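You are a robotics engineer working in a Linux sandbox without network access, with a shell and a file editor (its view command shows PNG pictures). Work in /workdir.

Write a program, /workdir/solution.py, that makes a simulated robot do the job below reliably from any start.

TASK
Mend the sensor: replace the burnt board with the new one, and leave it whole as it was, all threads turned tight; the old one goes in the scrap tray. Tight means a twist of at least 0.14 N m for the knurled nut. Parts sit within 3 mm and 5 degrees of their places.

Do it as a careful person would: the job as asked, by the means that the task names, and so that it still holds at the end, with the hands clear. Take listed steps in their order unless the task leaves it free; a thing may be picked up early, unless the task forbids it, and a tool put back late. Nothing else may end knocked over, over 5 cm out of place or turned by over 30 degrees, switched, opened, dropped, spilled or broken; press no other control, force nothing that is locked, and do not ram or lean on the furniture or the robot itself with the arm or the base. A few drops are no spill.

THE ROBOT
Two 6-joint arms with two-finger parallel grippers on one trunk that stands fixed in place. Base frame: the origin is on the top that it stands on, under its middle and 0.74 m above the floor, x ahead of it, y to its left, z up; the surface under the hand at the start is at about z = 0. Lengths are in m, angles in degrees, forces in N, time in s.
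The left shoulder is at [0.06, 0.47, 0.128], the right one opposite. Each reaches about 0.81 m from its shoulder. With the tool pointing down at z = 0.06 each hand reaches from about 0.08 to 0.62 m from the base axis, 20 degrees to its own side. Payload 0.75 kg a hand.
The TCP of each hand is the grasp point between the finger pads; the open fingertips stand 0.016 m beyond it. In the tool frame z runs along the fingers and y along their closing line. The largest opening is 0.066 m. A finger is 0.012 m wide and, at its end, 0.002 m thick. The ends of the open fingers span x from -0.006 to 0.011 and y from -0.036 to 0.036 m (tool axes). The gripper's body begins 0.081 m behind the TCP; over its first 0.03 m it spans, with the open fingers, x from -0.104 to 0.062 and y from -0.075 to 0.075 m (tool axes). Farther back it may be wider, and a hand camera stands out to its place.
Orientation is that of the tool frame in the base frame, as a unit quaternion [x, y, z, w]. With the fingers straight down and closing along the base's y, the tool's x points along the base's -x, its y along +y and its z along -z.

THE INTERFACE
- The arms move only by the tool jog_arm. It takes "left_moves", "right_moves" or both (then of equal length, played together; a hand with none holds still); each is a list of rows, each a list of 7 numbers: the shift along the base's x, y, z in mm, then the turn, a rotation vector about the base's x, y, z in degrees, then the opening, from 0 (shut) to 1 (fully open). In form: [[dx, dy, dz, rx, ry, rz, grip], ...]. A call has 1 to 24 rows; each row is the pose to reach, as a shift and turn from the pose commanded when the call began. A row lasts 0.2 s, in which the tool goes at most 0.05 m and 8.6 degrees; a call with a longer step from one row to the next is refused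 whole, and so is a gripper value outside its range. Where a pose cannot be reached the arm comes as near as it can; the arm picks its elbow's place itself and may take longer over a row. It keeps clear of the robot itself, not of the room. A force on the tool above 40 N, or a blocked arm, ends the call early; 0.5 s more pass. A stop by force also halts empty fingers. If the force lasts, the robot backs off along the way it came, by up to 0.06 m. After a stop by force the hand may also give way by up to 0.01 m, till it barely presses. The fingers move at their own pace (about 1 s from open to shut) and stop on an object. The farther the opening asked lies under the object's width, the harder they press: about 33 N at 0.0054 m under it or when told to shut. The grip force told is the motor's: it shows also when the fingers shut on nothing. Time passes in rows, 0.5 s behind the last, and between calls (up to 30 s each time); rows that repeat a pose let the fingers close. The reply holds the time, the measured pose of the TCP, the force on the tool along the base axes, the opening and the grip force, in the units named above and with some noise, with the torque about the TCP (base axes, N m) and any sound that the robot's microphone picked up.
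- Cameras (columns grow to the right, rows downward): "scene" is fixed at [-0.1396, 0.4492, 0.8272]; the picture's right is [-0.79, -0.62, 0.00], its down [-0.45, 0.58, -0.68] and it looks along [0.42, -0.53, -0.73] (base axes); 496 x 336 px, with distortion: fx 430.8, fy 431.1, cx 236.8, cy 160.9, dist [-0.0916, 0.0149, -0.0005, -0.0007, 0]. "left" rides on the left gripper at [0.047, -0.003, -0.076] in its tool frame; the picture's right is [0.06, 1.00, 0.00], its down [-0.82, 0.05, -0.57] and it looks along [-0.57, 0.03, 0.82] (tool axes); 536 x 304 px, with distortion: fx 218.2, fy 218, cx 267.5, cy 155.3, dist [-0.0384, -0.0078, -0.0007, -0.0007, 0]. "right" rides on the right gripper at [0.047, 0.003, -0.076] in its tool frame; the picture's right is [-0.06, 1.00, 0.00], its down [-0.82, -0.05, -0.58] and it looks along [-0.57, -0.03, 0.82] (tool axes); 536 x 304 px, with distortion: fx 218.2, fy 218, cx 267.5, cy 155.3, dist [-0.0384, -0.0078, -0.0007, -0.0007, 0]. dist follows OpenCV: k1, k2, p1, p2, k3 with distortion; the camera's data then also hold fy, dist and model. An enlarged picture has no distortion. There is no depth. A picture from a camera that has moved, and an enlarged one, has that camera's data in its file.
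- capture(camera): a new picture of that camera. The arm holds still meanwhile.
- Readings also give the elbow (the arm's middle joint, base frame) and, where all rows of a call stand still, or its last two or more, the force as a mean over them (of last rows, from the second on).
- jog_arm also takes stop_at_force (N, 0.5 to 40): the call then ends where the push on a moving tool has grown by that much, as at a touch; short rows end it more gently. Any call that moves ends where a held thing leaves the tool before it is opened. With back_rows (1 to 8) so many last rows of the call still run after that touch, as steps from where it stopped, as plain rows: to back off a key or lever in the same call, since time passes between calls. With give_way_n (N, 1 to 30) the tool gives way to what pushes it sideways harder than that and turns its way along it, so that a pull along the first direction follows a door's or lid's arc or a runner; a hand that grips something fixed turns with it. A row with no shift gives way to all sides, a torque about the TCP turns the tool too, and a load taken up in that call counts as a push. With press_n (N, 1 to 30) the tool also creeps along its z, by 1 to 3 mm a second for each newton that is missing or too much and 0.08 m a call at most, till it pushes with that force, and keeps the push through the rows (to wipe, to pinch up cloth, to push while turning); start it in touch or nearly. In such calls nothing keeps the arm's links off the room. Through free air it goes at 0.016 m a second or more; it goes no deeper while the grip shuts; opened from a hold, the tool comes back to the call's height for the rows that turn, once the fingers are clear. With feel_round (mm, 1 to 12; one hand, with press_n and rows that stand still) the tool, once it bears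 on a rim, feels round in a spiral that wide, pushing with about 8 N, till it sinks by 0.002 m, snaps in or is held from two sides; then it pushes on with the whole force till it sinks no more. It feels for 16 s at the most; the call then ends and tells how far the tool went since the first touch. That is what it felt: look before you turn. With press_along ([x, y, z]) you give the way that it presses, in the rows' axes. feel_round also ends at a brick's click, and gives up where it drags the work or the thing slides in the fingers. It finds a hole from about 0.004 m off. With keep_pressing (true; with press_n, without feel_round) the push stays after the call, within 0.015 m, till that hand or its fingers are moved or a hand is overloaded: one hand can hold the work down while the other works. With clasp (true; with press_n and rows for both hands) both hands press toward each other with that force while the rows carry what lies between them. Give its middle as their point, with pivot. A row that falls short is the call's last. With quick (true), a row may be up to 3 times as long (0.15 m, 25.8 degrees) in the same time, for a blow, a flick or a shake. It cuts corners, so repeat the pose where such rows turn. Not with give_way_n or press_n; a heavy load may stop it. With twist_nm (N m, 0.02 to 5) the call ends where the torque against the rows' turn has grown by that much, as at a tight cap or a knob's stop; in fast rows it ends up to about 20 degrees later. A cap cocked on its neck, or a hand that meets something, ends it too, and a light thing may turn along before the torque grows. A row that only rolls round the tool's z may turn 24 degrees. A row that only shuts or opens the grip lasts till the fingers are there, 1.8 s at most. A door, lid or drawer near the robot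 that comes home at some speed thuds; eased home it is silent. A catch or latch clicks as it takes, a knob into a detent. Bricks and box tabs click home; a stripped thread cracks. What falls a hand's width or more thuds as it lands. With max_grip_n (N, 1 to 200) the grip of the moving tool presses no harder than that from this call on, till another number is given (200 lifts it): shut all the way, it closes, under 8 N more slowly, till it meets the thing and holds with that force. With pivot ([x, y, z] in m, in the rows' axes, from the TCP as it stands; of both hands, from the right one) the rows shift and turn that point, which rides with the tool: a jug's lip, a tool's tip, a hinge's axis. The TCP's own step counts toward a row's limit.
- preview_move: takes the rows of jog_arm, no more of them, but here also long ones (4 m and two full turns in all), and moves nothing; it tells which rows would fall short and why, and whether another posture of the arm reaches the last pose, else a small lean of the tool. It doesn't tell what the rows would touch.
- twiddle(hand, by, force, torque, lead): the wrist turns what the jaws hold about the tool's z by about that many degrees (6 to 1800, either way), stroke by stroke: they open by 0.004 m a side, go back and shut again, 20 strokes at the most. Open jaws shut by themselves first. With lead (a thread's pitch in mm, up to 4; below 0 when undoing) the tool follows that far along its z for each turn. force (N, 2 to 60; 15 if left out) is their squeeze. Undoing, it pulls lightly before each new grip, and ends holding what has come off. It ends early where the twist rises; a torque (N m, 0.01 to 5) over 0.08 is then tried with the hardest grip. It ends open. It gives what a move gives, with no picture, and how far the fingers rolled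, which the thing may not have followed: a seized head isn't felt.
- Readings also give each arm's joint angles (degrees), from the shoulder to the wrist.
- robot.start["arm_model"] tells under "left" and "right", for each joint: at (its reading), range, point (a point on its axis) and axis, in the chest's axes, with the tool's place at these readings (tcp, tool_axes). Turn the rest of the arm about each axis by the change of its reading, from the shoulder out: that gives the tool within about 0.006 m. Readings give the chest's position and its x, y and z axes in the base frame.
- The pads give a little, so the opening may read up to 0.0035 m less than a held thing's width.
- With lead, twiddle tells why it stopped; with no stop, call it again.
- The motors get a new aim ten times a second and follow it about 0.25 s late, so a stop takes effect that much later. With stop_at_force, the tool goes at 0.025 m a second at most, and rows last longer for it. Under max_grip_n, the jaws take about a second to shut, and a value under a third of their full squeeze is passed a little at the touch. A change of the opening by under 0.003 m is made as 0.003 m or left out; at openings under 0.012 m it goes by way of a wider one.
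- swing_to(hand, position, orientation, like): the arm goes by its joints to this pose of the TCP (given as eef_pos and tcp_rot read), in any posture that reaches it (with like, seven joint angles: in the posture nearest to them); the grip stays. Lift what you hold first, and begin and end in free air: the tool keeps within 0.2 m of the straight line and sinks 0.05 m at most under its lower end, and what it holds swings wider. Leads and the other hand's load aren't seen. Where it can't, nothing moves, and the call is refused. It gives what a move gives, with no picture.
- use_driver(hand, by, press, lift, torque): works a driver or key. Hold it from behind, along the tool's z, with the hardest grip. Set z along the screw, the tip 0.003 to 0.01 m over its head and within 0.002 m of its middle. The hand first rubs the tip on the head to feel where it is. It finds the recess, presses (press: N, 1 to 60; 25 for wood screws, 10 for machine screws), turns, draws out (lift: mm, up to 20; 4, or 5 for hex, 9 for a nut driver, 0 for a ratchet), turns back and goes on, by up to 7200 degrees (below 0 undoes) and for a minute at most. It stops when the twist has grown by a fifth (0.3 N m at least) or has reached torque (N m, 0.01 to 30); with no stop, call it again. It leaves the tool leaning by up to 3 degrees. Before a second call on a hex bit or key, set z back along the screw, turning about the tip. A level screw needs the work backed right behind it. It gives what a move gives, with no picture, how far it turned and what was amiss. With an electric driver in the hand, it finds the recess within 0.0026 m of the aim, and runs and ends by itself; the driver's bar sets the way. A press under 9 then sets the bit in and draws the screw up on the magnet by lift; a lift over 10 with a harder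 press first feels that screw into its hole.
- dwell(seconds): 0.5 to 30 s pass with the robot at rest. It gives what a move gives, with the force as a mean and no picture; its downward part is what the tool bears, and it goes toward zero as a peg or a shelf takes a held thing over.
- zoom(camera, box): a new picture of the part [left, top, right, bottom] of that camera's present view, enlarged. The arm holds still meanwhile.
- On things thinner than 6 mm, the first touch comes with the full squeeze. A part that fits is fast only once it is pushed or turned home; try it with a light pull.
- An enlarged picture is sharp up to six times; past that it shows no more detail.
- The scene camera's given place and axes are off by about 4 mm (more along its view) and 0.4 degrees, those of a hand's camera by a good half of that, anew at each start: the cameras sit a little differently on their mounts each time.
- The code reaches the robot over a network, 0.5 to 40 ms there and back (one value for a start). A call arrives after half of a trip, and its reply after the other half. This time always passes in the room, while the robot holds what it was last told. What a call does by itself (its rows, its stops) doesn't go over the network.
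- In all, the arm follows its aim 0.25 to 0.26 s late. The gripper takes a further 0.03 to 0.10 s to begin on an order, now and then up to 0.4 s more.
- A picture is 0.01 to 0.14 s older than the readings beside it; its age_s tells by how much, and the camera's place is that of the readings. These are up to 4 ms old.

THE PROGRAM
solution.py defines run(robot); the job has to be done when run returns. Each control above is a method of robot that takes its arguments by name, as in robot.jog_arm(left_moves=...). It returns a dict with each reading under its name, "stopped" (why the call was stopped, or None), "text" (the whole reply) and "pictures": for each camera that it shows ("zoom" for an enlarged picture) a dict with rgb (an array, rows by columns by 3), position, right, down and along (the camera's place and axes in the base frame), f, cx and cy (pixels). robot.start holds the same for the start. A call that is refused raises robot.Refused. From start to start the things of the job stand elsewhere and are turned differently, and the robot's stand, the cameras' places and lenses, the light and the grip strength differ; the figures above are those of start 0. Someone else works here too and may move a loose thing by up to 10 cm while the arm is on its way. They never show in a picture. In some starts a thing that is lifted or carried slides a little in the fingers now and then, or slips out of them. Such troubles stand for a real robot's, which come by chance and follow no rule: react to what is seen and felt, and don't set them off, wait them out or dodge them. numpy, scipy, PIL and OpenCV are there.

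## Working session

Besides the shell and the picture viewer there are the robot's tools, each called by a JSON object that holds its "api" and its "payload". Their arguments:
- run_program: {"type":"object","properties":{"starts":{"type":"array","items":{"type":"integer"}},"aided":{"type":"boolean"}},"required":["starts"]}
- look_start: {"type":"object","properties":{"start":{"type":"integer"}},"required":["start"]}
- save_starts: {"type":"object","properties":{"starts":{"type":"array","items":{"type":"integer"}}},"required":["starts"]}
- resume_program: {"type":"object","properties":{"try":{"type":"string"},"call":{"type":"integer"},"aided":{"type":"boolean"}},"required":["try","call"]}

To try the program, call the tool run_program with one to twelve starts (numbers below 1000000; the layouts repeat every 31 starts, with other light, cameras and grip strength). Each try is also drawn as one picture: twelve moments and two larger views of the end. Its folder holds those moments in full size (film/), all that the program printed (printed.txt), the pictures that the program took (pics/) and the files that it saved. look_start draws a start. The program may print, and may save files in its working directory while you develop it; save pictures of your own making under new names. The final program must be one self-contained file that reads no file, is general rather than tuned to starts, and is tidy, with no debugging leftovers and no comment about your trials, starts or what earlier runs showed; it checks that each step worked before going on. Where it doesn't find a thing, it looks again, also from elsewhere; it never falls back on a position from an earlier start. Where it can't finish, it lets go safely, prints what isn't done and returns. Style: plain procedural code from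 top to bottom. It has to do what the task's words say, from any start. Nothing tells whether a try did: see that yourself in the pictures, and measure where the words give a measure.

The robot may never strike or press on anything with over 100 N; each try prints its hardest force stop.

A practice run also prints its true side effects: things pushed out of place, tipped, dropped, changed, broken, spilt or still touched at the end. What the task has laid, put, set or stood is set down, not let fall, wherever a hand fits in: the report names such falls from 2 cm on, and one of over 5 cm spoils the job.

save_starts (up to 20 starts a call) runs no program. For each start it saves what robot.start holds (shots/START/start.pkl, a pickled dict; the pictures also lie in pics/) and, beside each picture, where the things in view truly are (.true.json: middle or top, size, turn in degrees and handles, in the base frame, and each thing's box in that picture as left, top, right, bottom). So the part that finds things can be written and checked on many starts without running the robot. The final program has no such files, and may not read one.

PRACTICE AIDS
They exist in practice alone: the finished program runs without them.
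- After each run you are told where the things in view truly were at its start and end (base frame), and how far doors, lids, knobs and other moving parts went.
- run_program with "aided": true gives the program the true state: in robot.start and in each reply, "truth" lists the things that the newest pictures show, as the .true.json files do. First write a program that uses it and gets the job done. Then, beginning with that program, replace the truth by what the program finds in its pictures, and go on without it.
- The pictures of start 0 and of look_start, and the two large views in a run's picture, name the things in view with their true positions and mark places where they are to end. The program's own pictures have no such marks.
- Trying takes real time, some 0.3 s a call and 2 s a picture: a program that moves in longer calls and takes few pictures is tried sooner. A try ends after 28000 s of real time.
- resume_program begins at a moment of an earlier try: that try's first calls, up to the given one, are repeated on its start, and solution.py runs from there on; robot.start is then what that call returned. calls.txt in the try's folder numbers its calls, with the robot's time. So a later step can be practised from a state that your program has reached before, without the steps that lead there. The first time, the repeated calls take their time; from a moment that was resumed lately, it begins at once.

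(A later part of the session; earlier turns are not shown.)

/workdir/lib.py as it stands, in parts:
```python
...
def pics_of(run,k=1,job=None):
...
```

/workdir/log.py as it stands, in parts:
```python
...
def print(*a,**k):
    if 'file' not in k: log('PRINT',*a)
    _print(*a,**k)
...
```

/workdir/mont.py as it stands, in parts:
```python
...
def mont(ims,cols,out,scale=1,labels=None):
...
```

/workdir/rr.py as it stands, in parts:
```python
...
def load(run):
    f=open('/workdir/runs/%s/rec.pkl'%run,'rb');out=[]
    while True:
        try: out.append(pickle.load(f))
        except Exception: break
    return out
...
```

```bash
cd /workdir && cat src/60_job.py src/90_run.py; cat dev.py log.py mk.sh mkx.sh
```

```text
# ---------------------------------------------------------------- handling

GRIP = 30.0  # N
NUT_OPENING = 32.0
NUT_LEVEL = 74.5  # the fingertips' height when they turn a nut: on its side, but above the gel
STROKE = 165.0  # the wrist rolls between minus and plus this
TIGHT = 0.28  # N m as read, which leaves the required 0.14 a margin for the wrist's friction


def come_down(arm, goal, opening):
    """Lowers the open fingers round a thing."""
    travel(arm, raised(goal, 22), opening)
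    settle(arm, raised(goal, 18), 1.5, 4, 1.5, 4)
    blocked = go(arm, goal, 7, free=False) or gap(goal, tool(arm))[2] > 4.5 and arm["force"][2] > 9
    if not blocked:
        settle(arm, goal, 1.0, 1.0, 1.2, 5)
    if blocked or gap(goal, tool(arm))[2] > 3.5:
        raise Trouble("the fingers met something on their way down")
    relax(arm)


def shut_on(arm, name):
    set_fingers(arm, 0, max_grip_n=GRIP)
    if not -4 < arm["width"] - 2 * KINDS[name]["half"][1] < 2:
        raise Trouble("the fingers did not get the %s" % name)


def hold(job, arm, name, P):
    """Notes that the thing at P is now in the fingers, which centre it."""
    grasp = inv(tool(arm)) @ P
    grasp[1, 3] = 0
    arm["held"] = dict(name=name, width=arm["width"], grasp=grasp, cover=KINDS[name]["shape"])
    job["on"].pop(name, None)


def pick(job, arm, name, P):
    P = radial(arm, P) if name in NUTS else facing(arm, P)
    thing = KINDS[name]
    come_down(arm, hand_at(P, 0 if name in NUTS else 3, 0, thing["depth"]), min(OPENING, 2 * thing["half"][1] + 22))
    shut_on(arm, name)
    top = STUD_TOP + 6 if name in job["on"] else P[2, 3] + 15
    hold(job, arm, name, P)
    go(arm, raised(tool(arm), top - P[2, 3]), 6, free=False)


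def measure_grasp(arm):
    """Sees how the thing sits in the fingers. Tells whether that could be made out."""
    held = arm["held"]
    thing, guess = KINDS[held["name"]], tool(arm) @ held["grasp"]
    picture = dict(take(arm, corners(guess, thing, 6)), of_held=True)
    for spread in ((1.5, 0.7, 1.5, 1.5, 2.5, 1.5), (5, 1, 4, 2, 10, 2)):
        found = fit(picture, guess, thing, spread)
        if found["score"] > (0.45 if held["name"] in NUTS else 0.6):
            held["grasp"] = inv(tool(arm)) @ found["pose"]
            return True
    return False


def load_to(arm, P):
    """The tool's pose that brings the held thing to P."""
    return P @ inv(arm["held"]["grasp"])


def let_go(job, arm):
    held, arm["held"] = arm["held"], None
    job["places"][held["name"]] = levelled(tool(arm) @ held["grasp"])
    relax(arm)
    set_fingers(arm, min(OPENING, arm["width"] + 10))
    go(arm, raised(tool(arm), 30), 10)


def set_down(job, arm, P):
    """Lowers the held thing till it stands at P, and lets go."""
    travel(arm, load_to(arm, raised(P, 40)))
    measure_grasp(arm)
    go(arm, load_to(arm, raised(P, 12)), 12)
    stopped = go(arm, load_to(arm, raised(P, -1.5)), 4, free=False)
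    if stopped or gap(load_to(arm, P), tool(arm))[2] > 5:
        job["bare"] &= norm(GRID[..., :2] - P[:2, 3], axis=-1) > 40
        raise Trouble("the %s met something where it was to be set down" % arm["held"]["name"])
    let_go(job, arm)


def put_on_studs(job, arm):
    """Threads the held part onto both studs, or the held nut onto its stud, and sets it down there."""
    name = arm["held"]["name"]
    glance(job, arm, "sensor")
    seat = seat_of(job, name)
    seat = levelled(pose(seat[:3, 3] - job["places"]["sensor"][:3, 3]) @ facing(arm, job["places"]["sensor"]))
    clear = STUD_TOP - KINDS[name]["seat"]
    for dx, dy in ((0, 0), (0, 0), (1.2, 0), (-1.2, 0), (0, 1.2), (0, -1.2)):
        aim = seat @ flat(dx, dy)
        travel(arm, load_to(arm, raised(aim, clear + 14)))
        if not measure_grasp(arm):
            raise Trouble("it can't be seen how the %s sits in the fingers" % name)
        entry = load_to(arm, raised(aim, clear))
        go(arm, swung_up(arm, entry, 5), 5)
        settle(arm, swung_up(arm, entry, 4), 0.6, 1.5, 1.2, 8)
        swing_down(arm, gap(entry, tool(arm))[2] + 7)
        measure_grasp(arm)
        now = tool(arm) @ arm["held"]["grasp"]
        if gap(aim, now)[2] < clear - 3 and tilt_of(now) < 6:
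            go(arm, load_to(arm, raised(aim, -5)), 5, free=False)
            if gap(load_to(arm, aim), tool(arm))[2] < 4.5:
                job["doubt"] = name
                return let_go(job, arm)
        go(arm, raised(tool(arm), gap(tool(arm), entry)[2] + 10), 5, free=False)
    raise Trouble("the %s does not go onto the studs" % name)


# ---------------------------------------------------------------- the nuts

def at_nut(job, arm, name, angle):
    """The tool's pose for turning the nut, with the wrist at this roll."""
    level = NUT_LEVEL + np.clip(job["on"][name] - NUT_SEAT, 0, NUT_LOOSE - NUT_SEAT) / 2
    return with_wrist(arm, hand_at(job["places"]["sensor"], KINDS[name]["x"], 0, level), angle)


def grip_nut(job, arm, name, angle):
    """With open fingers rolls the wrist to this angle, then centres on the nut as it is seen and grips it."""
    goal = at_nut(job, arm, name, angle)
    afar = norm(gap(tool(arm), goal)[:3]) > 9
    if afar:
        travel(arm, with_wrist(arm, raised(goal, 22), wrist(arm)), NUT_OPENING)
    roll(arm, angle - wrist(arm), NUT_OPENING)
    if afar:
        watch_nut(job, arm, name)
        come_down(arm, at_nut(job, arm, name, angle), NUT_OPENING)
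    for allowed in (1.1, 1.1, 1.6, 2.5):
        watch_nut(job, arm, name)
        goal = at_nut(job, arm, name, angle)
        settle(arm, goal, 0.8, 1.3, 1.3, 8)
        shut_on(arm, name)
        if norm(gap(tool(arm), goal)[:2]) < allowed:
            return
        relax(arm)
        set_fingers(arm, NUT_OPENING)
    raise Trouble("the fingers do not come to the middle of the %s" % name)


def pull_off(job, arm, name):
    """Pulls lightly on the gripped nut. If it rises and the sensor stays, takes it off; else gives way again."""
    before, seat, height = tool(arm), seat_of(job, name), job["on"][name]
    hold(job, arm, name, before @ DOWN @ flat(0, 0, seat[2, 3] - height + NUT_LOOSE - before[2, 3]))
    for aim in (9, 12):
        if gap(before, tool(arm))[2] < 6:
            go(arm, raised(before, aim), 4, free=False)
    found = view_stud(job, arm, name, 4)[1]
    risen = gap(seat, found["pose"] @ flat(KINDS[name]["x"], 0, height))[2]
    if found["score"] > 0.5 and risen < min(3.5, gap(before, tool(arm))[2] - 3):
        go(arm, raised(before, 22), 5, free=False)
        return True
    arm["held"], job["on"][name] = None, height
    go(arm, before, 4, free=False)
    relax(arm)
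    return False


def unscrew(job, arm, name):
    """Turns the nut back, stroke by stroke, till it comes off its stud."""
    for _ in range(14):
        grip_nut(job, arm, name, -STROKE)
        bear_down(arm, 1)
        if roll(arm, 2 * STROKE, 0):
            raise Trouble("the hand was stopped in turning the %s" % name)
        relax(arm)
        job["on"][name] += STROKE / 180
        if job["on"][name] > NUT_LOOSE and pull_off(job, arm, name):
            return
    raise Trouble("the %s does not come off" % name)


def twist(arm):
    return abs(arm["reply"][arm["side"] + "_torque"][2])


def tighten(job, name):
    """Turns the nut down till the wrist reads the twist TIGHT, and sees that it then sits on the bezel."""
    arm = arm_for(job, "sensor")
    if job["seen by"].get("sensor") != arm["side"]:
        locate(job, arm, "sensor")
    tight = False
    for _ in range(14):
        grip_nut(job, arm, name, STROKE)
        left = job["on"][name] - NUT_SEAT
        bear_down(arm, 5)
        if name in job["tightened"] or roll(arm, -2 * STROKE, 0, 23 if left > 2 else 12, twist_nm=0.1):
            bear_down(arm, 5)
            for _ in range(12):
                tight = tight or wrist(arm) > -STROKE - 2 and not roll(arm, -4, 0) and twist(arm) >= TIGHT
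        job["tightened"].discard(name)
        relax(arm)
        job["on"][name] = max(job["on"][name] - STROKE / 180, NUT_SEAT)
        if tight:
            break
    set_fingers(arm, NUT_OPENING)
    go(arm, raised(tool(arm), 14), 7)
    if not (tight and watch_nut(job, arm, name) and job["on"][name] < NUT_SEAT + 1.5):
        raise Trouble("the %s is not down and tight" % name)
    job["tightened"].add(name)
    return True


# ---------------------------------------------------------------- the job

def advance(job, name, goal):
    """Carries the thing one stage toward the goal: table, sensor or scrap tray. True once it is seen to be there."""
    if job["doubt"]:
        locate(job, arm_for(job, "sensor"), "sensor")
    source = "sensor" if name in job["on"] else name
    if source == goal:
        return True
    if source == name and (goal == "table" or goal == "scrap tray" and in_tray(job, job["places"][name])):
        P = locate(job, arm_for(job, name), name, close=False)
        return goal == "table" or in_tray(job, P)
    arm = arm_for(job, source, goal)
    direct = goal != "table" and reaches(arm, job["places"][goal])
    if direct and job["seen by"].get(goal) != arm["side"]:
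        locate(job, arm, goal)
    P = locate(job, arm, source)
    if not direct:
        chart(job, overview(arm))
        spot = free_spot(job, [arm] + [other for other in job["arms"] if other is not arm and goal != "table"], name)
    if source == "sensor" and name in NUTS:
        unscrew(job, arm, name)
    else:
        pick(job, arm, name, seat_of(job, name) if source == "sensor" else P)
    if not direct:
        set_down(job, arm, spot)
    elif goal == "sensor":
        put_on_studs(job, arm)
    else:
        glance(job, arm, goal)
        set_down(job, arm, raised(facing(arm, job["places"][goal]), TRAY_FLOOR))
    return False


def free_hand(job):
    """Sets down whatever the working hand holds, opens it and lifts it clear."""
    arm = job["arm"]
    relax(arm)
    if arm["held"]:
        name = arm["held"]["name"]
        go(arm, within_reach(arm, raised(tool(arm), max(5, CLEAR + TIP - tool(arm)[2, 3]))), 6, free=False)
        set_down(job, arm, free_spot(job, [arm], name))
    elif tool(arm)[2, 3] < CLEAR + TIP:
        set_fingers(arm, min(OPENING, arm["width"] + 10))
        go(arm, within_reach(arm, raised(tool(arm), CLEAR + TIP - tool(arm)[2, 3])), 10)


def persist(job, name, step, *details):
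    """Repeats a step on a thing till it tells that it is done; after a mishap it starts from what is seen."""
    mishaps = 0
    while mishaps < 7:
        try:
            if mishaps:
                free_hand(job)
            for _ in range(4):
                if step(job, name, *details):
                    return
            raise Trouble("the %s does not get there" % name)
        except (Trouble, job["robot"].Refused) as trouble:
            print("Trying again:", trouble)
            mishaps += 1
            arm = job["arm"]
            job["seen by"].clear()
            if name in KINDS and "seat" in KINDS[name]:
                if isinstance(trouble, Slip) or name not in job["places"]:
                    job["places"][name] = levelled(tool(arm) @ DOWN, 0)
                if reaches(arm, job["places"]["sensor"]):
                    job["on"].pop(name, None)
                    job["doubt"] = name
    raise Trouble("too many mishaps")


def get_bearings(job, _):
    """Finds sensor, new board and tray, and maps the bare table round the sensor."""
    wanted = ("sensor", "new board", "scrap tray")
    survey(job, wanted)
    for name in wanted:
        if name not in job["places"]:
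            raise Trouble("the %s is not to be seen" % name)
    for picture in look_round(arm_for(job, "sensor"), *job["places"]["sensor"][:2, 3]):
        chart(job, picture)
    return True


def fasten(job, name):
    """Brings the nut onto its stud, if it is not there, and turns it tight."""
    return advance(job, name, "sensor") and tighten(job, name)


def new_job(robot):
    arms = [new_arm(robot, side) for side in ("left", "right")]
    on = {name: KINDS[name]["seat"] for name in ["burnt board"] + COVER} | dict.fromkeys(NUTS, NUT_SEAT)
    return {"robot": robot, "arms": arms, "arm": arms[0], "on": on, "doubt": None, "places": {}, "seen by": {},
            "bare": np.zeros(GRID.shape[:2], bool), "surveys": 0, "tightened": set()}


STEPS = ([("find the things", "things", get_bearings)]
         + [("take the %s off" % name, name, advance, "table") for name in NUTS + COVER[::-1]]
         + [("put the burnt board in the scrap tray", "burnt board", advance, "scrap tray")]
         + [("put the %s on" % name, name, advance, "sensor") for name in ["new board"] + COVER]
         + [("screw the %s on" % name, name, fasten) for name in NUTS]
         + [("check that the %s has stayed tight" % NUTS[0], NUTS[0], fasten)])


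def run(robot):
    job = new_job(robot)
    done = 0
    try:
        for _, name, step, *details in STEPS:
            persist(job, name, step, *details)
            done += 1
        print("The sensor is mended, both nuts are tight and the burnt board is in the scrap tray.")
    except Trouble as trouble:
        print("Stopped (%s). Not done: %s." % (trouble, "; ".join(step[0] for step in STEPS[done:])))
    for _ in range(3):
        try:
            free_hand(job)
            for arm in job["arms"]:
                rest(arm)
            return
        except (Trouble, robot.Refused) as trouble:
            print("In clearing the hands:", trouble)


import pickle,time
np.set_printoptions(precision=2,suppress=True,linewidth=220)
class Rec:
    def __init__(s,r):
        s.r=r;s.start=r.start;s.Refused=r.Refused;s.n=0;s.t=0;s.f=open('rec.pkl','wb');s.truth=r.start.get('truth');s.dump('start',{},r.start)
    def dump(s,name,kw,rep):
        if isinstance(rep,dict):
            rep=dict(rep);rep['pictures']={k:dict(v,rgb=cv2.imencode('.png',v['rgb'])[1]) for k,v in rep.get('pictures',{}).items()}
        pickle.dump((name,kw,rep),s.f);s.f.flush()
    def __getattr__(s,name):
        def call(**kw):
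            s.n+=1
            try: rep=getattr(s.r,name)(**kw)
            except s.Refused as e:
                s.dump(name,kw,str(e));raise
            s.dump(name,kw,rep)
            if rep.get('truth'): s.truth=rep['truth']
            s.t=rep.get('time_s',s.t)
            return rep
        return call
def show(arm,tag='',goal=None):
    T=tool(arm);r=arm['reply'];h=arm['side']
    print('[%d]'%arm['robot'].n,tag,'t%.0f'%r['time_s'],T[:3,3].round(1) if goal is None else gap(goal,T).round(1),'sl',slack(arm).round(1),'F',arm['force'].round(),'Tz',r[h+'_torque'][2],'w%.1f'%arm['width'],r[h+'_gripper_force'],r['stopped'] or '')
def extra(arm):
    print('   ',[l for l in arm['reply']['text'].split('\n') if not l.startswith(('left','right','chest','time_s'))])
def truth(robot,*names):
    print('    true',*[(t['name'].split()[-1],[round(1000*c) for c in t['centre']],t['yaw'],t['tilt']) for t in robot.truth if t['name'] in names])
def keep(name,*things):
    pickle.dump([{k:v for k,v in t.items() if k!='robot'} if isinstance(t,dict) else t for t in things],open(name+'.pkl','wb'))
def restore(robot,path):
    things=pickle.load(open('/workdir/runs/'+path+'.pkl','rb'))
    for t in things:
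        if isinstance(t,dict) and 'side' in t: t['robot']=robot
    return things

LOG=open('log.txt','w');JOB={}
def log(*a):
    r=JOB.get('robot');print('[%d %.0f]'%(r.n,r.t) if r else '',*a,file=LOG,flush=True)
def f1(v): return '('+' '.join('%.1f'%x for x in v)+')'
TN={'sensor':'sensor base','new board':'board','window':'acrylic window','bezel':'sensor bezel','near nut':'knurled nut','far nut':'knurled nut'}
def tru(name):
    return [(round(1000*t['centre'][0]),round(1000*t['centre'][1]),round(1000*t['foot_top_z'][0]),t['yaw'],t['tilt']) for t in (JOB['robot'].truth or []) if t['name']==TN.get(name,name)]
def wrapf(name,after=None,before=None):
    f=globals()[name]
    def g(*a,**k):
        if before: before(*a,**k)
        r=f(*a,**k)
        if after: after(r,*a,**k)
        return r
    globals()[name]=g
def st(arm): return 'F%s Tz%.2f w%.1f %s'%(f1(arm['force']),arm['reply'][arm['side']+'_torque'][2],arm['width'],(arm['reply']['stopped'] or '')[:90])
QUIET=[0];PROBE=False
def rec_after(r,picture,guess,thing,spread):
    if not QUIET[0]: log('   rec %.2f n%d'%(r['score'],r['points']),f1(gap(np.eye(4),inv(guess)@r['pose'])),'tilt %.1f'%tilt_of(r['pose']))
wrapf('fit',rec_after)
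wrapf('watch_nut',lambda r,job,arm,name:log(' watch',name,r,'%.1f'%job['on'].get(name,0),f1([*job['places']['sensor'][:3,3],yaw_of(job['places']['sensor'])]),tru('sensor'),[t[2] for t in tru(name)]))
wrapf('glance',lambda r,job,arm,name:log(' glanced',name))
wrapf('pull_off',lambda r,job,arm,name:log(' pulled',r))
def q_on(*a,**k): QUIET[0]=1
def q_off(r,*a,**k):
    QUIET[0]=0
    if r: log('   cand',[('%.2f'%s,f1(P[:2,3])) for s,P in r])
wrapf('candidates',q_off,q_on)
wrapf('locate',lambda r,job,arm,name,**k:log(' located',arm['side'],name,f1([*r[:3,3],yaw_of(r)]),tru(name),{n:round(z,1) for n,z in job['on'].items() if 'nut' in n} if name=='sensor' else '',len(job['on'])))
def go_after(r,arm,goal,step=35,opening=None,free=True,**k):
    e=gap(goal,tool(arm))
    if not free or r or norm(e[:3])>6: log('  go z%.0f'%(goal[2,3]-TIP),f1(e),st(arm))
wrapf('go',go_after)
wrapf('settle',lambda r,arm,goal,*a,**k:log('  settle',r,f1(gap(goal,tool(arm)))) if (len(a)<4 or a[3]>0) else None)
wrapf('roll',lambda r,arm,angle,opening,*a,**k:log('  roll %d'%angle,'wr%.0f sl%.1f'%(wrist(arm),slack(arm)[5]),f1(tool(arm)[:3,3]),st(arm)) if opening==0 or r else None)
wrapf('shut_on',lambda r,arm,name:log('  shut',name,f1(tool(arm)[:3,3]),st(arm)))
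wrapf('measure_grasp',lambda r,arm:log('  grasp',r,f1(gap(np.eye(4),DOWN@arm['held']['grasp'])),tru(arm['held']['name']),tru('sensor')))
wrapf('free_spot',lambda r,job,arms,name:log(' spot',name,f1([*r[:2,3],yaw_of(r)])))
wrapf('learn_arm',lambda r,job,arm,name:log(' learned',arm['side'],name,f1(arm['offset']),f1(job['places'][name][:3,3]),tru(name)))
wrapf('find_mount',lambda r,arm:log(' mount',r))
def save(job,name,step,*d):
    JOB.update(job);k=[s[1:] for s in STEPS[JOB.get('k',0):]].index((name,step,*d))+JOB.get('k',0);JOB['k']=k+1
    log('STEP',k,STEPS[k][0])
    if PROBE and STEPS[k][0]=='take the bezel off':
        for n in NUTS:
            job['doubt']=n;log('PROBE');locate(job,job['arm'],'sensor');job['on'].pop(n,None)
    arms=[{a:v for a,v in arm.items() if a!='robot'} for arm in job['arms']]
    pickle.dump((k,dict(job,robot=None,arms=arms,arm=[a is job['arm'] for a in job['arms']].index(True))),open('job%d_%d.pkl'%(k,job['robot'].n),'wb'))
wrapf('persist',None,save)
_print=print
def print(*a,**k):
    if 'file' not in k: log('PRINT',*a)
    _print(*a,**k)
_run=run
def run(robot):
    robot=Rec(robot)
    if RESUME:
        k,job=pickle.load(open('/workdir/runs/'+RESUME,'rb'));job['robot']=robot
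        for a in job['arms']: a['robot']=robot
        job['arm']=job['arms'][job['arm']];globals()['new_job']=lambda r:job;del STEPS[:k]
    if ONLY: STEPS[:]=[STEPS[k] for k in ONLY]
    _run(robot);log('END')
wrapf('swing_down',lambda r,arm,d:log('  swing %.1f'%d,f1(tool(arm)[:3,3]),st(arm)),lambda arm,d:log('  from',f1(tool(arm)[:3,3])))
#!/bin/bash
# usage: mk.sh [RESUME] [ONLY]
cd /workdir; (cat src/*.py dev.py; echo "RESUME=${1:-None};ONLY=${2:-None}"; cat log.py) > solution.py; python3 -m py_compile solution.py && echo ok
#!/bin/bash
cd /workdir; (cat src/*.py dev.py; echo "RESUME=${2:-None};ONLY=None"; cat log.py $1) > solution.py; python3 -m py_compile solution.py && echo ok
```

```bash
cd /workdir && cat runs/022_start7/printed.txt | head -30; grep -n "STEP\|PRINT" runs/022_start7/log.txt; awk '/STEP 2/,/PRINT/' runs/022_start7/log.txt | cut -c1-200 | head -80
```

```text
Trying again: the sensor no longer stands where it did
Trying again: a place is out of the left arm's reach
Trying again: the far nut is not where it was
Trying again: the far nut is not where it was
Trying again: the far nut is not where it was
Trying again: the far nut is not where it was
Trying again: the far nut is not where it was
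Stopped (too many mishaps). Not done: take the far nut off; take the bezel off; take the gel carrier off; take the window off; take the lamp frame off; put the burnt board in the scrap tray; put the new board on; put the lamp frame on; put the window on; put the gel carrier on; put the bezel on; screw the near nut on; screw the far nut on; check that the near nut has stayed tight.
1:[0 0] STEP 0 find the things
26:[48 71] STEP 1 take the near nut off
90:[141 196] STEP 2 take the far nut off
114:[172 234] PRINT Trying again: the sensor no longer stands where it did
124:[186 252] PRINT Trying again: a place is out of the left arm's reach
166:[244 330] PRINT Trying again: the far nut is not where it was
195:[291 396] PRINT Trying again: the far nut is not where it was
219:[335 454] PRINT Trying again: the far nut is not where it was
249:[379 516] PRINT Trying again: the far nut is not where it was
277:[423 579] PRINT Trying again: the far nut is not where it was
278:[423 579] PRINT Stopped (too many mishaps). Not done: take the far nut off; take the bezel off; take the gel carrier off; take the window off; take the lamp frame off; put the burnt board in the scrap tray; put the new board on; put the lamp frame on; put the window on; put the gel carrier on; put the bezel on; screw the near nut on; screw the far nut on; check that the near nut has stayed tight.
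[141 196] STEP 2 take the far nut off
[143 199]    rec 0.83 n700 (-0.3 -0.0 -0.1 -0.0 0.2 -0.0) tilt 0.2
[145 200]    rec 0.83 n698 (0.3 0.2 0.5 -0.1 -0.1 0.0) tilt 0.1
[145 200]  located left sensor (329.7 31.8 0.4 91.1) [(329, 32, 0, -89.0, 0)] {'far nut': 67.0} 6
[146 200]  spot far nut (270.0 160.0 139.2)
[151 204]    rec 0.85 n438 (0.4 1.8 -2.4 0.8 0.2 -0.1) tilt 0.9
[151 204]    rec 0.94 n94 (-0.1 -0.1 0.8 0.0 -0.0 -0.0) tilt 0.9
[151 204]  watch far nut True 67.8 (329.1 32.5 -1.8 91.0) [(329, 32, 0, -89.0, 0)] [0, 67]
[152 206]   settle True (0.8 0.7 0.3 1.1 0.5 0.0)
[153 207]   go z73 (-0.1 1.1 -3.5 0.3 0.1 0.1) F(9.1 -15.2 0.2) Tz-0.02 w31.5 
[155 209]   settle True (0.6 -0.2 0.7 -0.6 -0.4 -0.1)
[157 210]    rec 0.86 n379 (-0.4 1.1 0.7 1.0 0.1 0.0) tilt 1.0
[157 210]    rec 0.94 n93 (-0.1 -0.1 0.4 0.0 -0.0 -0.0) tilt 1.0
[157 210]  watch far nut True 68.2 (329.4 32.2 -1.1 91.0) [(329, 32, 0, -89.0, 0)] [0, 67]
[157 210]   settle True (0.2 0.1 -0.2 -0.6 -0.4 -0.1)
[158 211]   shut far nut (330.2 -5.8 90.0) F(-0.7 1.1 0.2) Tz-0.02 w18.7 
[160 216]   roll 330 wr164 sl0.4 (330.1 -5.6 90.5) F(-3.8 6.8 -0.3) Tz-0.03 w18.7 
[163 220]    rec 0.87 n380 (-0.1 1.4 0.2 1.2 0.0 -0.0) tilt 1.2
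[163 220]    rec 0.96 n94 (-0.1 -0.0 0.1 0.0 -0.0 -0.0) tilt 1.2
[163 220]  watch far nut True 69.2 (329.7 32.3 -0.9 91.0) [(329, 32, 0, -89.0, 0)] [0, 68]
[166 223]   settle True (-0.3 -0.1 1.0 -0.3 -0.5 -0.1)
[167 224]   shut far nut (330.2 -5.8 90.8) F(-6.9 11.7 0.0) Tz-0.01 w18.4 
[169 229]   roll 330 wr165 sl-0.1 (330.0 -5.2 91.2) F(0.7 0.6 6.7) Tz-0.02 w17.8 
[172 234]    rec 0.24 n340 (2.1 1.9 -2.9 -0.2 -0.2 -2.9) tilt 0.3
[172 234] PRINT Trying again: the sensor no longer stands where it did
```

```bash
cd /workdir && cat lib.py rr.py t2.py replay.py t6.py mont.py; ls runs/022_start7 | head -30
```

```text
import glob
exec(''.join(open(f).read() for f in sorted(glob.glob('/workdir/src/[1-8]*.py'))))
np.set_printoptions(precision=2,suppress=True,linewidth=220)
class Fake:
    def __init__(s,start): s.start=start
def ik(arm,C,q):
    q=q.copy()
    for _ in range(30):
        T,J=forward(arm,q);m=gap(T,C);st=np.linalg.solve(J.T@J+1e-4*np.eye(6),J.T@m);q+=st*min(1,15/abs(st).max())
    return q
import pickle,rr
from mont import mont
def pictures_of(run,state,first=None):
    arm=pickle.load(open('/workdir/runs/'+state+'.pkl','rb'))[0]
    out={}
    for k,(n,kw,rep) in enumerate(rr.load(run)):
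        if isinstance(rep,str): continue
        if arm['side']+'_eef_pos' in rep: read(arm,rep)
        if n in('zoom','capture'):
            p=rr.pic(rep);p.update(pose=camera(arm),q=arm['q'],mount=arm['mount'],width=arm['width'],held=None,tool=tool(arm),truth=rep.get('truth'));out[k]=p
    return arm,out
def overlay(pic,T,shape,scale=2,color=(255,0,255)):
    im=cv2.resize(pic['rgb'],None,fx=scale,fy=scale,interpolation=cv2.INTER_CUBIC)
    p,t=edges(pic,T,shape)
    for u,v in (project(pic,apply(T,p))+0.5)*scale-0.5: cv2.circle(im,(int(round(u)),int(round(v))),0,color,-1)
    return im
def topview(pic,T,z,a=55,b=32,s=10):
    X,Y=np.meshgrid(np.arange(-a,a,1/s),np.arange(-b,b,1/s))
    im=sample(pic['rgb'],project(pic,apply(T,np.stack([X,Y,0*X+z],-1))))
    for x in range(-50,51,10): 
        for y in range(-30,31,5): cv2.drawMarker(im,(int((x+a)*s),int((y+b)*s)),(255,0,255),cv2.MARKER_CROSS,5)
    return im
def job_of(run,k=1):
    f=sorted(glob.glob('/workdir/runs/%s/job%d_*.pkl'%(run,k)))[0]
    return pickle.load(open(f,'rb'))[1]
def pics_of(run,k=1,job=None):
    job=job or job_of(run,k);out={}
    for n,(name,kw,rep) in enumerate(rr.load(run)):
        if isinstance(rep,str): continue
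        for arm in job['arms']:
            if arm['side']+'_eef_pos' in rep: read(arm,rep)
        if name in('zoom','capture'):
            arm=job['arms'][kw['camera']=='right']
            p=rr.pic(rep);p.update(pose=camera(arm),q=arm['q'],mount=arm['mount'],width=arm['width'],held=None,tool=tool(arm),truth=rep.get('truth'),table=arm['table'],side=arm['side']);out[n]=p
    return job,out
def shrunk(p,k):
    q={a:b for a,b in p.items() if a not in('maps','colours')}
    q['rgb']=cv2.resize(p['rgb'],None,fx=k,fy=k,interpolation=cv2.INTER_AREA);q['f']=p['f']*k;q['cx']=(p['cx']+.5)*k-.5;q['cy']=(p['cy']+.5)*k-.5
    if 'fy' in q:q['fy']=p['fy']*k
    return q
import pickle,sys,numpy as np,cv2
np.set_printoptions(precision=2,suppress=True,linewidth=220)
def load(run):
    f=open('/workdir/runs/%s/rec.pkl'%run,'rb');out=[]
    while True:
        try: out.append(pickle.load(f))
        except Exception: break
    return out
def pic(rep):
    p=dict(list(rep['pictures'].values())[0]);p['rgb']=cv2.imdecode(p['rgb'],1);return p
if __name__=='__main__':
    R=load(sys.argv[1]);a,b=int(sys.argv[2]),int(sys.argv[3])
    for k,(n,kw,rep) in list(enumerate(R))[a:b+1]:
        h='left' if 'left_moves' in kw or kw.get('hand')=='left' or n=='start' else 'right'
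        if isinstance(rep,str) or h+'_eef_pos' not in rep: print(k,n,rep if isinstance(rep,str) else '');continue
        rows=np.array(kw.get(h+'_moves',[[0]]))
        print(k,h[0],len(rows),rows[-1],np.array(rep[h+'_eef_pos'])*1000,np.array(rep[h+'_joint angles'])[[0,1,3,4,5,6]],rep[h+'_wrist_force'],[l for l in rep['text'].split('\n') if not l.startswith(('left_','right_','chest','time_s'))])
import rr,sys
run=sys.argv[1];a,b=int(sys.argv[2]),int(sys.argv[3]);names=sys.argv[4:]
for k,(n,kw,rep) in list(enumerate(rr.load(run)))[a:b+1]:
    if n in('zoom','capture') and rep.get('truth'):
        print(k,[(t['name'].split()[-1],[round(1000*c,1) for c in t['centre']],t['yaw'],t['tilt']) for t in rep['truth'] if any(m in t['name'] for m in names)])
# usage: replay(run, jobfile, srcfile, hooks) re-executes the dev build against recorded replies
import sys,pickle,rr,cv2,os,numpy as np
class Done(Exception): pass
class Replay:
    class Refused(Exception): pass
    def __init__(s,run,first,last):
        s.R=rr.load(run);s.k=first;s.last=last;s.start=s.fix(s.R[first][2])
    def fix(s,rep):
        rep=dict(rep);rep['pictures']={k:dict(v,rgb=cv2.imdecode(v['rgb'],1)) for k,v in rep.get('pictures',{}).items()};return rep
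    def __getattr__(s,name):
        def call(**kw):
            s.k+=1
            if s.k>s.last: raise Done()
            n,kw0,rep=s.R[s.k]
            assert n==name,(s.k,n,name)
            if isinstance(rep,str): raise s.Refused(rep)
            return s.fix(rep)
        return call
def replay(run,jobfile,last,extra=''):
    first=int(jobfile.split('_')[1]);src=open('/workdir/runs/%s/solution.py'%run).read() if os.path.exists('/workdir/runs/%s/solution.py'%run) else open('/workdir/solution.py').read()
    src=src.replace(';read(a,robot.start)','');os.makedirs('/workdir/tmp/rp',exist_ok=True);os.chdir('/workdir/tmp/rp')
    g={'FIRST':first};exec(src,g);g['RESUME']='%s/%s.pkl'%(run,jobfile);exec(extra,g)
    try: g['run'](Replay(run,first,last))
    except Done: pass
    return g
import rr,glob,os,re,sys,numpy as np
TN={'new board':'board','window':'acrylic window','bezel':'sensor bezel','near nut':'knurled nut','far nut':'knurled nut'}
for f in sorted(glob.glob('runs/%s_*/log.txt'%sys.argv[1])):
    run=f.split('/')[1];L=open(f).read().split('\n');R=None
    for l in L:
        m=re.match(r'\[(\d+) .*the (.*) slipped from',l)
        if not m: continue
        R=R or rr.load(run);n=int(m.group(1));name=TN.get(m.group(2),m.group(2))
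        side='left' if 'left_moves' in R[n][1] else 'right'
        print(run,n,m.group(2),(R[n][2]['stopped'] or '')[:20],'rows',len(R[n][1][side+'_moves']))
        print('     ',[(k,round(R[k][2]['time_s'],1),(np.array(R[k][2][side+'_eef_pos'])*1000).round().astype(int).tolist(),round(R[k][2][side+'_grip_width']*1000)) for k in range(n-5,n+1) if R[k][0]=='jog_arm'])
        for k in range(n+1,min(n+60,len(R))):
            T=[t for t in (R[k][2].get('truth') or []) if t['name'] in(name,'sensor base')] if R[k][0] in('zoom','capture') else []
            if any(t['name']==name for t in T): print('      lands',[(t['name'],[round(1000*c) for c in t['centre']],t['yaw'],t['tilt']) for t in T]);break
import sys,numpy as np
from PIL import Image,ImageDraw
def mont(ims,cols,out,scale=1,labels=None):
    ims=[Image.open(i).convert('RGB') if isinstance(i,str) else Image.fromarray(i) for i in ims]
    if scale!=1: ims=[i.resize((int(i.width*scale),int(i.height*scale)),Image.LANCZOS) for i in ims]
    w=max(i.width for i in ims);h=max(i.height for i in ims)
    rows=(len(ims)+cols-1)//cols
    M=Image.new('RGB',(w*cols,h*rows))
    for k,i in enumerate(ims):
        if labels: ImageDraw.Draw(i).text((3,3),str(labels[k]),fill=(255,255,0))
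        M.paste(i,((k%cols)*w,(k//cols)*h))
    M.save(out)
if __name__=='__main__':
    f=sys.argv[4:]
    mont(f,int(sys.argv[2]),sys.argv[1],float(sys.argv[3]),[x.split('/')[-1] for x in f])
calls.txt
film
film.png
job0_0.pkl
job1_48.pkl
job2_141.pkl
log.txt
pics
printed.txt
rec.pkl
solution.py
```

```bash
cd /workdir && python3 rr.py 022_start7 160 176 | cut -c1-260; python3 t2.py 022_start7 160 190 base nut; cat > t11.py <<'E'
from lib import *
import sys
run=sys.argv[1];job,P=pics_of(run)
ks=[int(a) for a in sys.argv[2:]]
mont([P[k]['rgb'] for k in ks],3,'m.png',0.9,ks)
E
python3 t11.py 022_start7 157 163 172 $(python3 - <<'E'
import rr
R=rr.load('022_start7')
print(*[k for k in range(173,200) if R[k][0] in('zoom','capture')][:3])
E
)
```

```text
160 l 16 [  0.06   0.02   0.     0.44  -0.45 -29.99   0.  ] [329.6  -4.7  89.4] [ 60.7  42.3  51.7  -0.7  85.7 164.5] [-3.8, 6.8, -0.3] ["left joints allow a turn about the tool's z of: [340.0, -10.0]"]
161 l 1 [ 0.96 -1.78 10.41 -0.91 -1.   -0.59  0.  ] [329.6  -4.7  89.4] [ 60.7  42.4  51.5  -0.7  85.9 164.7] [-1.3, 1.3, -0.1] ["left joints allow a turn about the tool's z of: [340.0, -10.0]"]
162 l 16 [-0.06 -0.02 -0.   -0.96  0.95 30.29  0.48] [330.8  -5.3  91.1] [  60.6   42.3   51.3   -0.7   85.9 -164.8] [4.0, -7.9, 1.2] ["left joints allow a turn about the tool's z of: [10.0, -340.0]"]
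163 zoom 
164 l 1 [-1.91  1.43 -6.96  0.91  0.83  0.02  0.48] [329.   -3.9  90.1] [  60.6   42.3   51.5   -0.5   86.2 -164.9] [-2.2, 4.1, -1.2] ["left joints allow a turn about the tool's z of: [10.0, -340.0]"]
165 l 1 [ 0.73 -1.3  -0.44 -0.34 -0.19 -0.    0.48] [329.5  -4.8  91.3] [  60.6   42.4   51.1   -0.5   86.4 -164.9] [-5.9, 11.1, -1.5] ["left joints allow a turn about the tool's z of: [10.0, -340.0]"]
166 l 1 [ 0.11 -0.19 -1.51  0.06  0.03 -0.    0.48] [329.6  -5.1  90.6] [  60.6   42.6   51.    -0.5   86.5 -164.9] [-4.9, 7.6, 0.4] ["left joints allow a turn about the tool's z of: [10.0, -340.0]"]
167 l 2 [ 0.  0.  0. -0. -0. -0.  0.] [329.7  -5.   89.7] [  60.6   42.7   50.9   -0.6   86.5 -164.9] [-6.9, 11.7, 0.0] ["left joints allow a turn about the tool's z of: [10.0, -340.0]"]
168 l 1 [-1.32  4.35 -6.45  1.33  0.55  0.31  0.  ] [329.6  -5.   89.6] [  60.6   42.5   51.3   -0.6   86.1 -164.9] [6.2, -12.1, 10.9] ["left joints allow a turn about the tool's z of: [10.0, -340.0]"]
169 l 16 [  0.06   0.02   0.     0.32   0.09 -30.     0.  ] [329.5  -4.3  90.1] [ 60.7  42.4  51.3  -0.9  86.2 165.2] [0.7, 0.6, 6.7] ["left joints allow a turn about the tool's z of: [340.0, -10.0]"]
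170 l 1 [ 0.93 -1.43 10.25 -1.03 -0.91  0.    0.  ] [329.4  -4.3  90.1] [ 60.7  42.4  51.2  -0.9  86.3 165.2] [-4.8, 8.1, -6.4] ["left joints allow a turn about the tool's z of: [340.0, -10.0]"]
171 l 16 [-0.06 -0.02 -0.   -0.79  0.44 29.78  0.48] [336.5   3.7  84.1] [  59.9   42.5   52.3   -1.4   86.1 -162.4] [-2.3, 5.6, -6.8] ["left joints allow a turn about the tool's z of: [10.0, -340.0]"]
172 zoom 
173 l 1 [ 7.02  8.06 -6.08  1.03  0.03  3.42  0.48] [336.4   3.9  84.1] [  59.9   42.3   52.6   -1.5   85.9 -161.8] [1.6, -3.9, -0.2] ["left joints allow a turn about the tool's z of: [10.0, -330.0]"]
174 l 2 [ 0.    0.    0.   -0.   -0.    0.    0.63] [339.3   7.5  84.3] [  59.5   42.3   52.6   -1.7   86.4 -161.9] [2.1, -3.2, 3.0] ["left joints allow a turn about the tool's z of: [10.0, -330.0]"]
175 l 6 [ 1.81  2.41 31.76  0.75  0.27  0.58  0.63] [338.7   9.1 113.1] [  59.5   42.3   47.3   -1.8   92.5 -161.9] [-0.8, 1.2, -1.2] ["left joints allow a turn about the tool's z of: [10.0, -330.0]"]
176 l 1 [0.2  0.23 4.81 0.22 0.05 0.16 0.63] [338.4   9.3 118.1] [  59.5   42.3   46.3   -1.8   93.6 -161.9] [-4.2, 6.5, -2.1] ["left joints allow a turn about the tool's z of: [10.0, -330.0]"]
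163 [('base', [329.0, 32.0, 41.0], -89.0, 0), ('nut', [329.0, 150.0, 7.0], -116.0, 0), ('nut', [330.0, -6.0, 74.0], -120.0, 0)]
172 [('base', [324.0, -36.0, 41.0], 88.0, 0), ('nut', [329.0, 150.0, 7.0], -116.0, 0), ('nut', [325.0, 2.0, 75.0], 35.0, 0)]
178 [('base', [325.0, -26.0, 41.0], 81.0, 0), ('nut', [329.0, 150.0, 7.0], -116.0, 0), ('nut', [331.0, 11.0, 75.0], 23.0, 0)]
180 [('base', [325.0, -26.0, 41.0], 81.0, 0), ('nut', [329.0, 150.0, 7.0], -116.0, 0), ('nut', [331.0, 11.0, 75.0], 23.0, 0)]
182 [('base', [325.0, -26.0, 41.0], 81.0, 0), ('nut', [329.0, 150.0, 7.0], -116.0, 0), ('nut', [331.0, 11.0, 75.0], 23.0, 0)]
184 [('base', [325.0, -26.0, 41.0], 81.0, 0), ('nut', [329.0, 150.0, 7.0], -116.0, 0), ('nut', [331.0, 11.0, 75.0], 23.0, 0)]
190 [('base', [325.0, -26.0, 41.0], 81.0, 0), ('nut', [329.0, 150.0, 7.0], -116.0, 0), ('nut', [331.0, 11.0, 75.0], 23.0, 0)]
```

View /workdir/m.png

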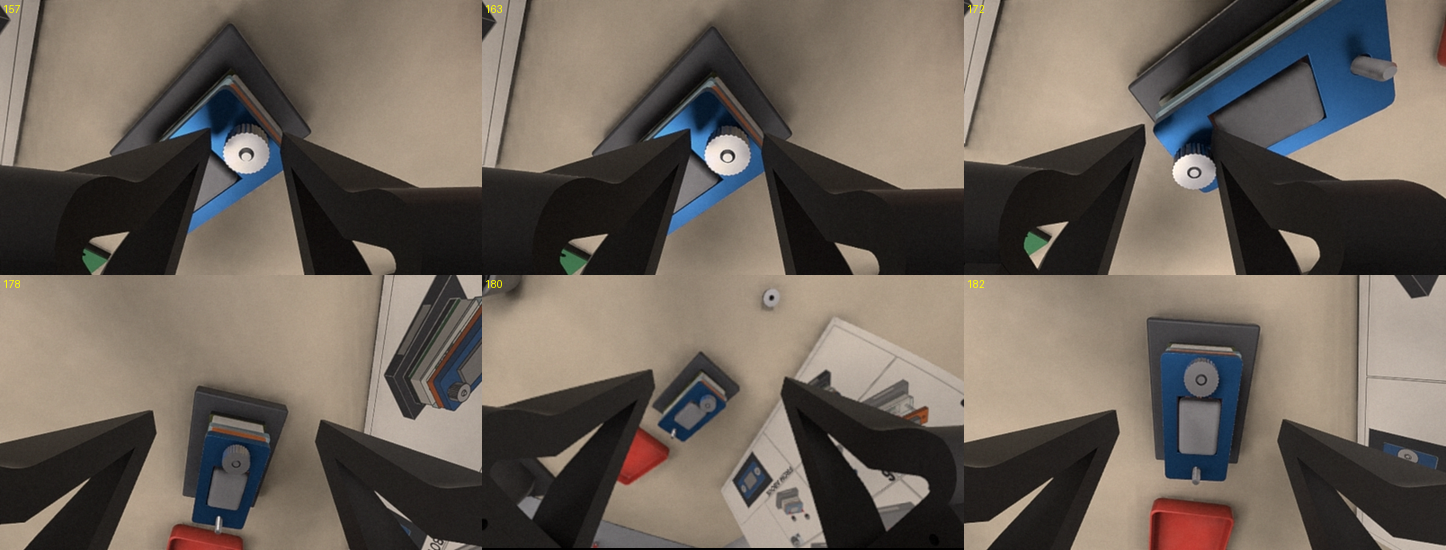

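```bash
cd /workdir && python3 - <<'E'
import rr,numpy as np
R=rr.load('022_start7')
for k in (158,159,160,161,162,167,168,169,170,171,173,174):
    n,kw,rep=R[k]
    print(k,round(rep['time_s'],2),rep['left_grip_width'],rep['left_gripper_force'],rep['left_torque'],rep['stopped'],{a:b for a,b in kw.items() if a!='left_moves'})
print(np.array(R[171][1]['left_moves']))
print(R[171][2]['text'])
E
cat exp3.py | head -30; sed -n 165,175p runs/022_start7/calls.txt | cut -c1-200
```

```text
158 211.0 0.0187 33.0 [-0.08, -0.06, -0.02] None {'max_grip_n': 30.0}
159 211.8 0.0187 33.4 [-0.31, 0.01, -0.01] None {}
160 215.5 0.0187 32.9 [-0.17, -0.3, -0.03] None {}
161 216.3 0.0187 33.2 [-0.23, 0.22, 0.05] None {}
162 220.2 0.0319 0.0 [0.1, 0.11, -0.01] None {}
167 224.1 0.0184 32.6 [-0.3, -0.04, -0.01] None {'max_grip_n': 30.0}
168 224.9 0.0184 33.1 [0.17, 0.09, 0.0] None {}
169 228.9 0.0178 33.4 [0.04, 0.0, -0.02] None {}
170 229.7 0.0176 33.3 [-0.3, 0.02, 0.0] None {}
171 233.6 0.0317 0.0 [0.25, -0.02, 0.31] None {}
173 234.7 0.0319 1.0 [-0.23, -0.07, 0.14] None {}
174 235.8 0.0418 0.1 [0.07, 0.04, 0.09] None {}
[[   0.      0.      0.      0.      0.      0.      0.48]
 [   0.05   -0.01    0.      0.58   -0.33  -22.      0.48]
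 [   0.09   -0.03    0.      1.16   -0.66  -44.01    0.48]
 [   0.12   -0.07    0.      1.74   -0.98  -66.01    0.48]
 [   0.13   -0.11    0.01    2.32   -1.31  -88.02    0.48]
 [   0.13   -0.16    0.01    2.9    -1.64 -110.02    0.48]
 [   0.1    -0.2     0.01    3.48   -1.97 -132.02    0.48]
 [   0.07   -0.23    0.01    4.06   -2.29 -154.03    0.48]
 [   0.02   -0.25    0.      4.64   -2.62 -176.03    0.48]
 [  -0.03   -0.24    0.     -4.27    2.41  161.8     0.48]
 [  -0.07   -0.22    0.     -3.69    2.08  139.8     0.48]
 [  -0.1    -0.19    0.     -3.11    1.75  117.79    0.48]
 [  -0.12   -0.14   -0.     -2.53    1.43   95.79    0.48]
 [  -0.11   -0.1    -0.     -1.95    1.1    73.79    0.48]
 [  -0.09   -0.05   -0.     -1.37    0.77   51.78    0.48]
 [  -0.06   -0.02   -0.     -0.79    0.44   29.78    0.48]]
time_s: 233.6
left_eef_pos: [0.3365, 0.0037, 0.0841]
left_tcp_rot: [0.933, -0.361, 0.001, -0.015]
left_wrist_force: [-2.3, 5.6, -6.8]
left_torque: [0.25, -0.02, 0.31]
left_grip_width: 0.0317
left_gripper_force: 0.0
left_joint angles: [59.9, 42.5, 0.0, 52.3, -1.4, 86.1, -162.4]
left_elbow: [0.1841, 0.257, 0.3088]
right_eef_pos: [0.3051, -0.4827, 0.2845]
right_tcp_rot: [0.024, 1.0, 0.001, 0.002]
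right_wrist_force: [0.2, -0.1, 0.4]
right_torque: [0.0, 0.03, -0.01]
right_grip_width: 0.0661
right_gripper_force: 0.0
right_joint angles: [-3.0, -20.6, 0.0, 100.2, 0.1, 100.3, -0.3]
right_elbow: [0.0101, -0.4669, 0.4301]
left joints allow a turn about the tool's z of: [10.0, -340.0]
chest position: [-0.0002, -0.0002, 0.1279]
chest axes: [[1.0, 0.0, -0.0001], [0.0, 1.0, 0.0], [0.0001, 0.0, 1.0]]
LAG = np.array([0.04, 0.58, 0.25, 0.07, 0.08, 0.15])
STUCK=np.array([0.25,0.8,0.5,0.33,0.4,0.4])
def settle2(arm, goal, mode, within=0.7, height=1.0, lean=1.0, tries=6):
    scale = np.array([within, within, height, lean, lean, within]);errs=[];stuck=np.zeros(6)
    for attempt in range(tries + 1):
        T, J = forward(arm, arm["q"] + arm["offset"])
        miss = gap(T, goal) / scale
        e=max(norm(miss[:2]), abs(miss[2]), norm(miss[3:5]), abs(miss[5]));errs.append(e)
        if e<1 or attempt == tries:
            return errs
        J = J / scale[:, None]
        used = np.ones(6, bool)
        for _ in range(2):
            move = np.linalg.solve((J * used).T @ (J * used) + np.diag([8, 8, 8, 1, 1, 1]), (J * used).T @ miss)
            used = abs(move) > (0.05 if mode<2 else np.array([0.05,0.08,0.15,0.12,0.12,0.1]))
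        way, before = np.where(abs(move) > 0.03, np.sign(move), 0), arm["q"]
        if mode==0: play(arm, [arm["order"] + move + way * np.maximum(LAG - way * slack(arm), 0)])
        else: play(arm, [arm["q"]+arm["sag"]+way*np.maximum(LAG+abs(move),(way==stuck)*(way*slack(arm)+0.1))])
        moved=arm["q"]-before;stuck=way*(moved*way<0.3*abs(move))
        arm["sag"]=arm["sag"]+0.5*(slack(arm)-np.where(abs(moved)>0.15,np.sign(moved)*LAG,np.clip(slack(arm),-STUCK,STUCK)))
def run(robot):
    robot=Rec(robot);job=new_job(robot);JOB.update(job);rng=np.random.default_rng(1)
    for arm,xy in ((job['arms'][1],(270,-60)),(job['arms'][0],(200,200))):
        use(job,arm)
        home=with_wrist(arm,hand_at(flat(*xy),z=150),-165)
        go(arm,raised(home,30));go(arm,home,7)
        for rep in range(8):
            for var in (0,1,2):
                goal=pose(rng.normal(size=3)*1.5)@home
                play(arm,[arm['order']+[0,0,0,0,0,-70],arm['order']])
165 222.0 s jog_arm
166 222.8 s jog_arm
167 224.1 s jog_arm
168 224.9 s jog_arm
169 228.9 s jog_arm
170 229.7 s jog_arm
171 233.6 s jog_arm
172 233.7 s zoom
173 234.7 s jog_arm
174 235.8 s jog_arm
175 237.6 s jog_arm
```

```bash
cd /workdir && cat > exp4.py <<'E'
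import sys;sys.path.insert(0,'/workdir')
def run(robot):
    import rr
    R=rr.load('022_start7');rows=np.array(R[171][1]['left_moves']);n=N
    def rep(r): print(r['time_s'],r['left_eef_pos'],r['left_joint angles'],r['left_grip_width'],r['left_wrist_force'],r['left_torque'],r['stopped'])
    def tr():
        p=robot.capture(camera='left');print([(t['name'].split()[-1],[round(1000*c,1) for c in t['centre']],t['yaw'],t['tilt']) for t in p['truth'] if 'nut' in t['name'] or 'sensor' in t['name'] or 'gel' in t['name'] or 'tray' in t['name']])
    rep(robot.jog_arm(left_moves=rows[:n].tolist()));tr()
    robot.capture(camera='scene')
E
(echo "N=6"; cat exp4.py) > tmp/e.py; ./mkx.sh tmp/e.py
```

```text
ok
```

{"api": "resume_program", "payload": {"try": "022_start7", "call": 170, "aided": true}}

```text
start 7: the program ran to its end; ended at 232 s after 3 calls; force stops 0; side effects: gs gel is still touched; picture: runs/023_start7/film.png
truly, at the start (base frame, m): sensor base middle [0.329, 0.032, 0.041], turned -89.0 degrees; board middle [0.318, 0.279, 0.008], turned -88.0 degrees; lamp frame middle [0.329, 0.032, 0.036], turned -89.0 degrees; acrylic window middle [0.329, 0.032, 0.047], turned -89.0 degrees; gel carrier middle [0.329, 0.032, 0.06], turned -89.0 degrees; sensor bezel middle [0.329, 0.032, 0.063], turned -89.0 degrees; knurled nut middle [0.329, 0.07, 0.073], turned -89.0 degrees; knurled nut middle [0.33, -0.006, 0.073], turned -89.0 degrees; burnt board middle [0.329, 0.032, 0.028], turned -89.0 degrees; scrap top [0.286, -0.228, 0.004], turned -104.0 degrees; touch sensor leaflet middle [0.557, 0.004, 0.133], turned -76.0 degrees; scrap tray middle [0.286, -0.228, 0.013], turned -104.0 degrees; backdrop cloth middle [0.324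, 0.458, 0.02], its own corners [[0.223, 0.533, 0.005], [0.269, 0.437, 0.001], [0.374, 0.367, 0.001], [0.364, 0.578, 0.001]], 28% lying open
truly, at the end (base frame, m): sensor base middle [0.329, 0.032, 0.041], turned -89.0 degrees; board middle [0.318, 0.279, 0.008], turned -88.0 degrees; lamp frame middle [0.329, 0.032, 0.036], turned -89.0 degrees; acrylic window middle [0.329, 0.032, 0.047], turned -89.0 degrees; gel carrier middle [0.33, 0.033, 0.061], turned -89.0 degrees; sensor bezel middle [0.33, 0.033, 0.063], turned -89.0 degrees; knurled nut middle [0.329, 0.15, 0.007], turned -116.0 degrees; knurled nut middle [0.33, -0.006, 0.075], turned -143.0 degrees; burnt board middle [0.329, 0.032, 0.028], turned -89.0 degrees; scrap top [0.286, -0.228, 0.004], turned -104.0 degrees; touch sensor leaflet middle [0.557, 0.004, 0.133], turned -76.0 degrees; scrap tray middle [0.286, -0.228, 0.013], turned -104.0 degrees
231.8 [0.3231, -0.0064, 0.0835] [61.3, 42.1, 0.0, 53.1, -0.6, 84.7, 55.7] 0.0315 [6.1, -14.8, 2.4] [0.17, 0.09, 0.06] None
[('base', [329.0, 32.0, 41.0], -89.0, 0), ('carrier', [330.0, 33.0, 61.0], -89.0, 0), ('bezel', [330.0, 33.0, 63.0], -89.0, 0), ('nut', [329.0, 150.0, 7.0], -116.0, 0), ('nut', [330.0, -6.0, 75.0], -143.0, 0), ('leaflet', [557.0, 4.0, 133.0], -76.0, 0), ('tray', [286.0, -228.0, 13.0], -104.0, 0)]
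```

```bash
cd /workdir && (echo "N=1"; cat exp4.py) > tmp/e.py; ./mkx.sh tmp/e.py
```

```text
ok
```

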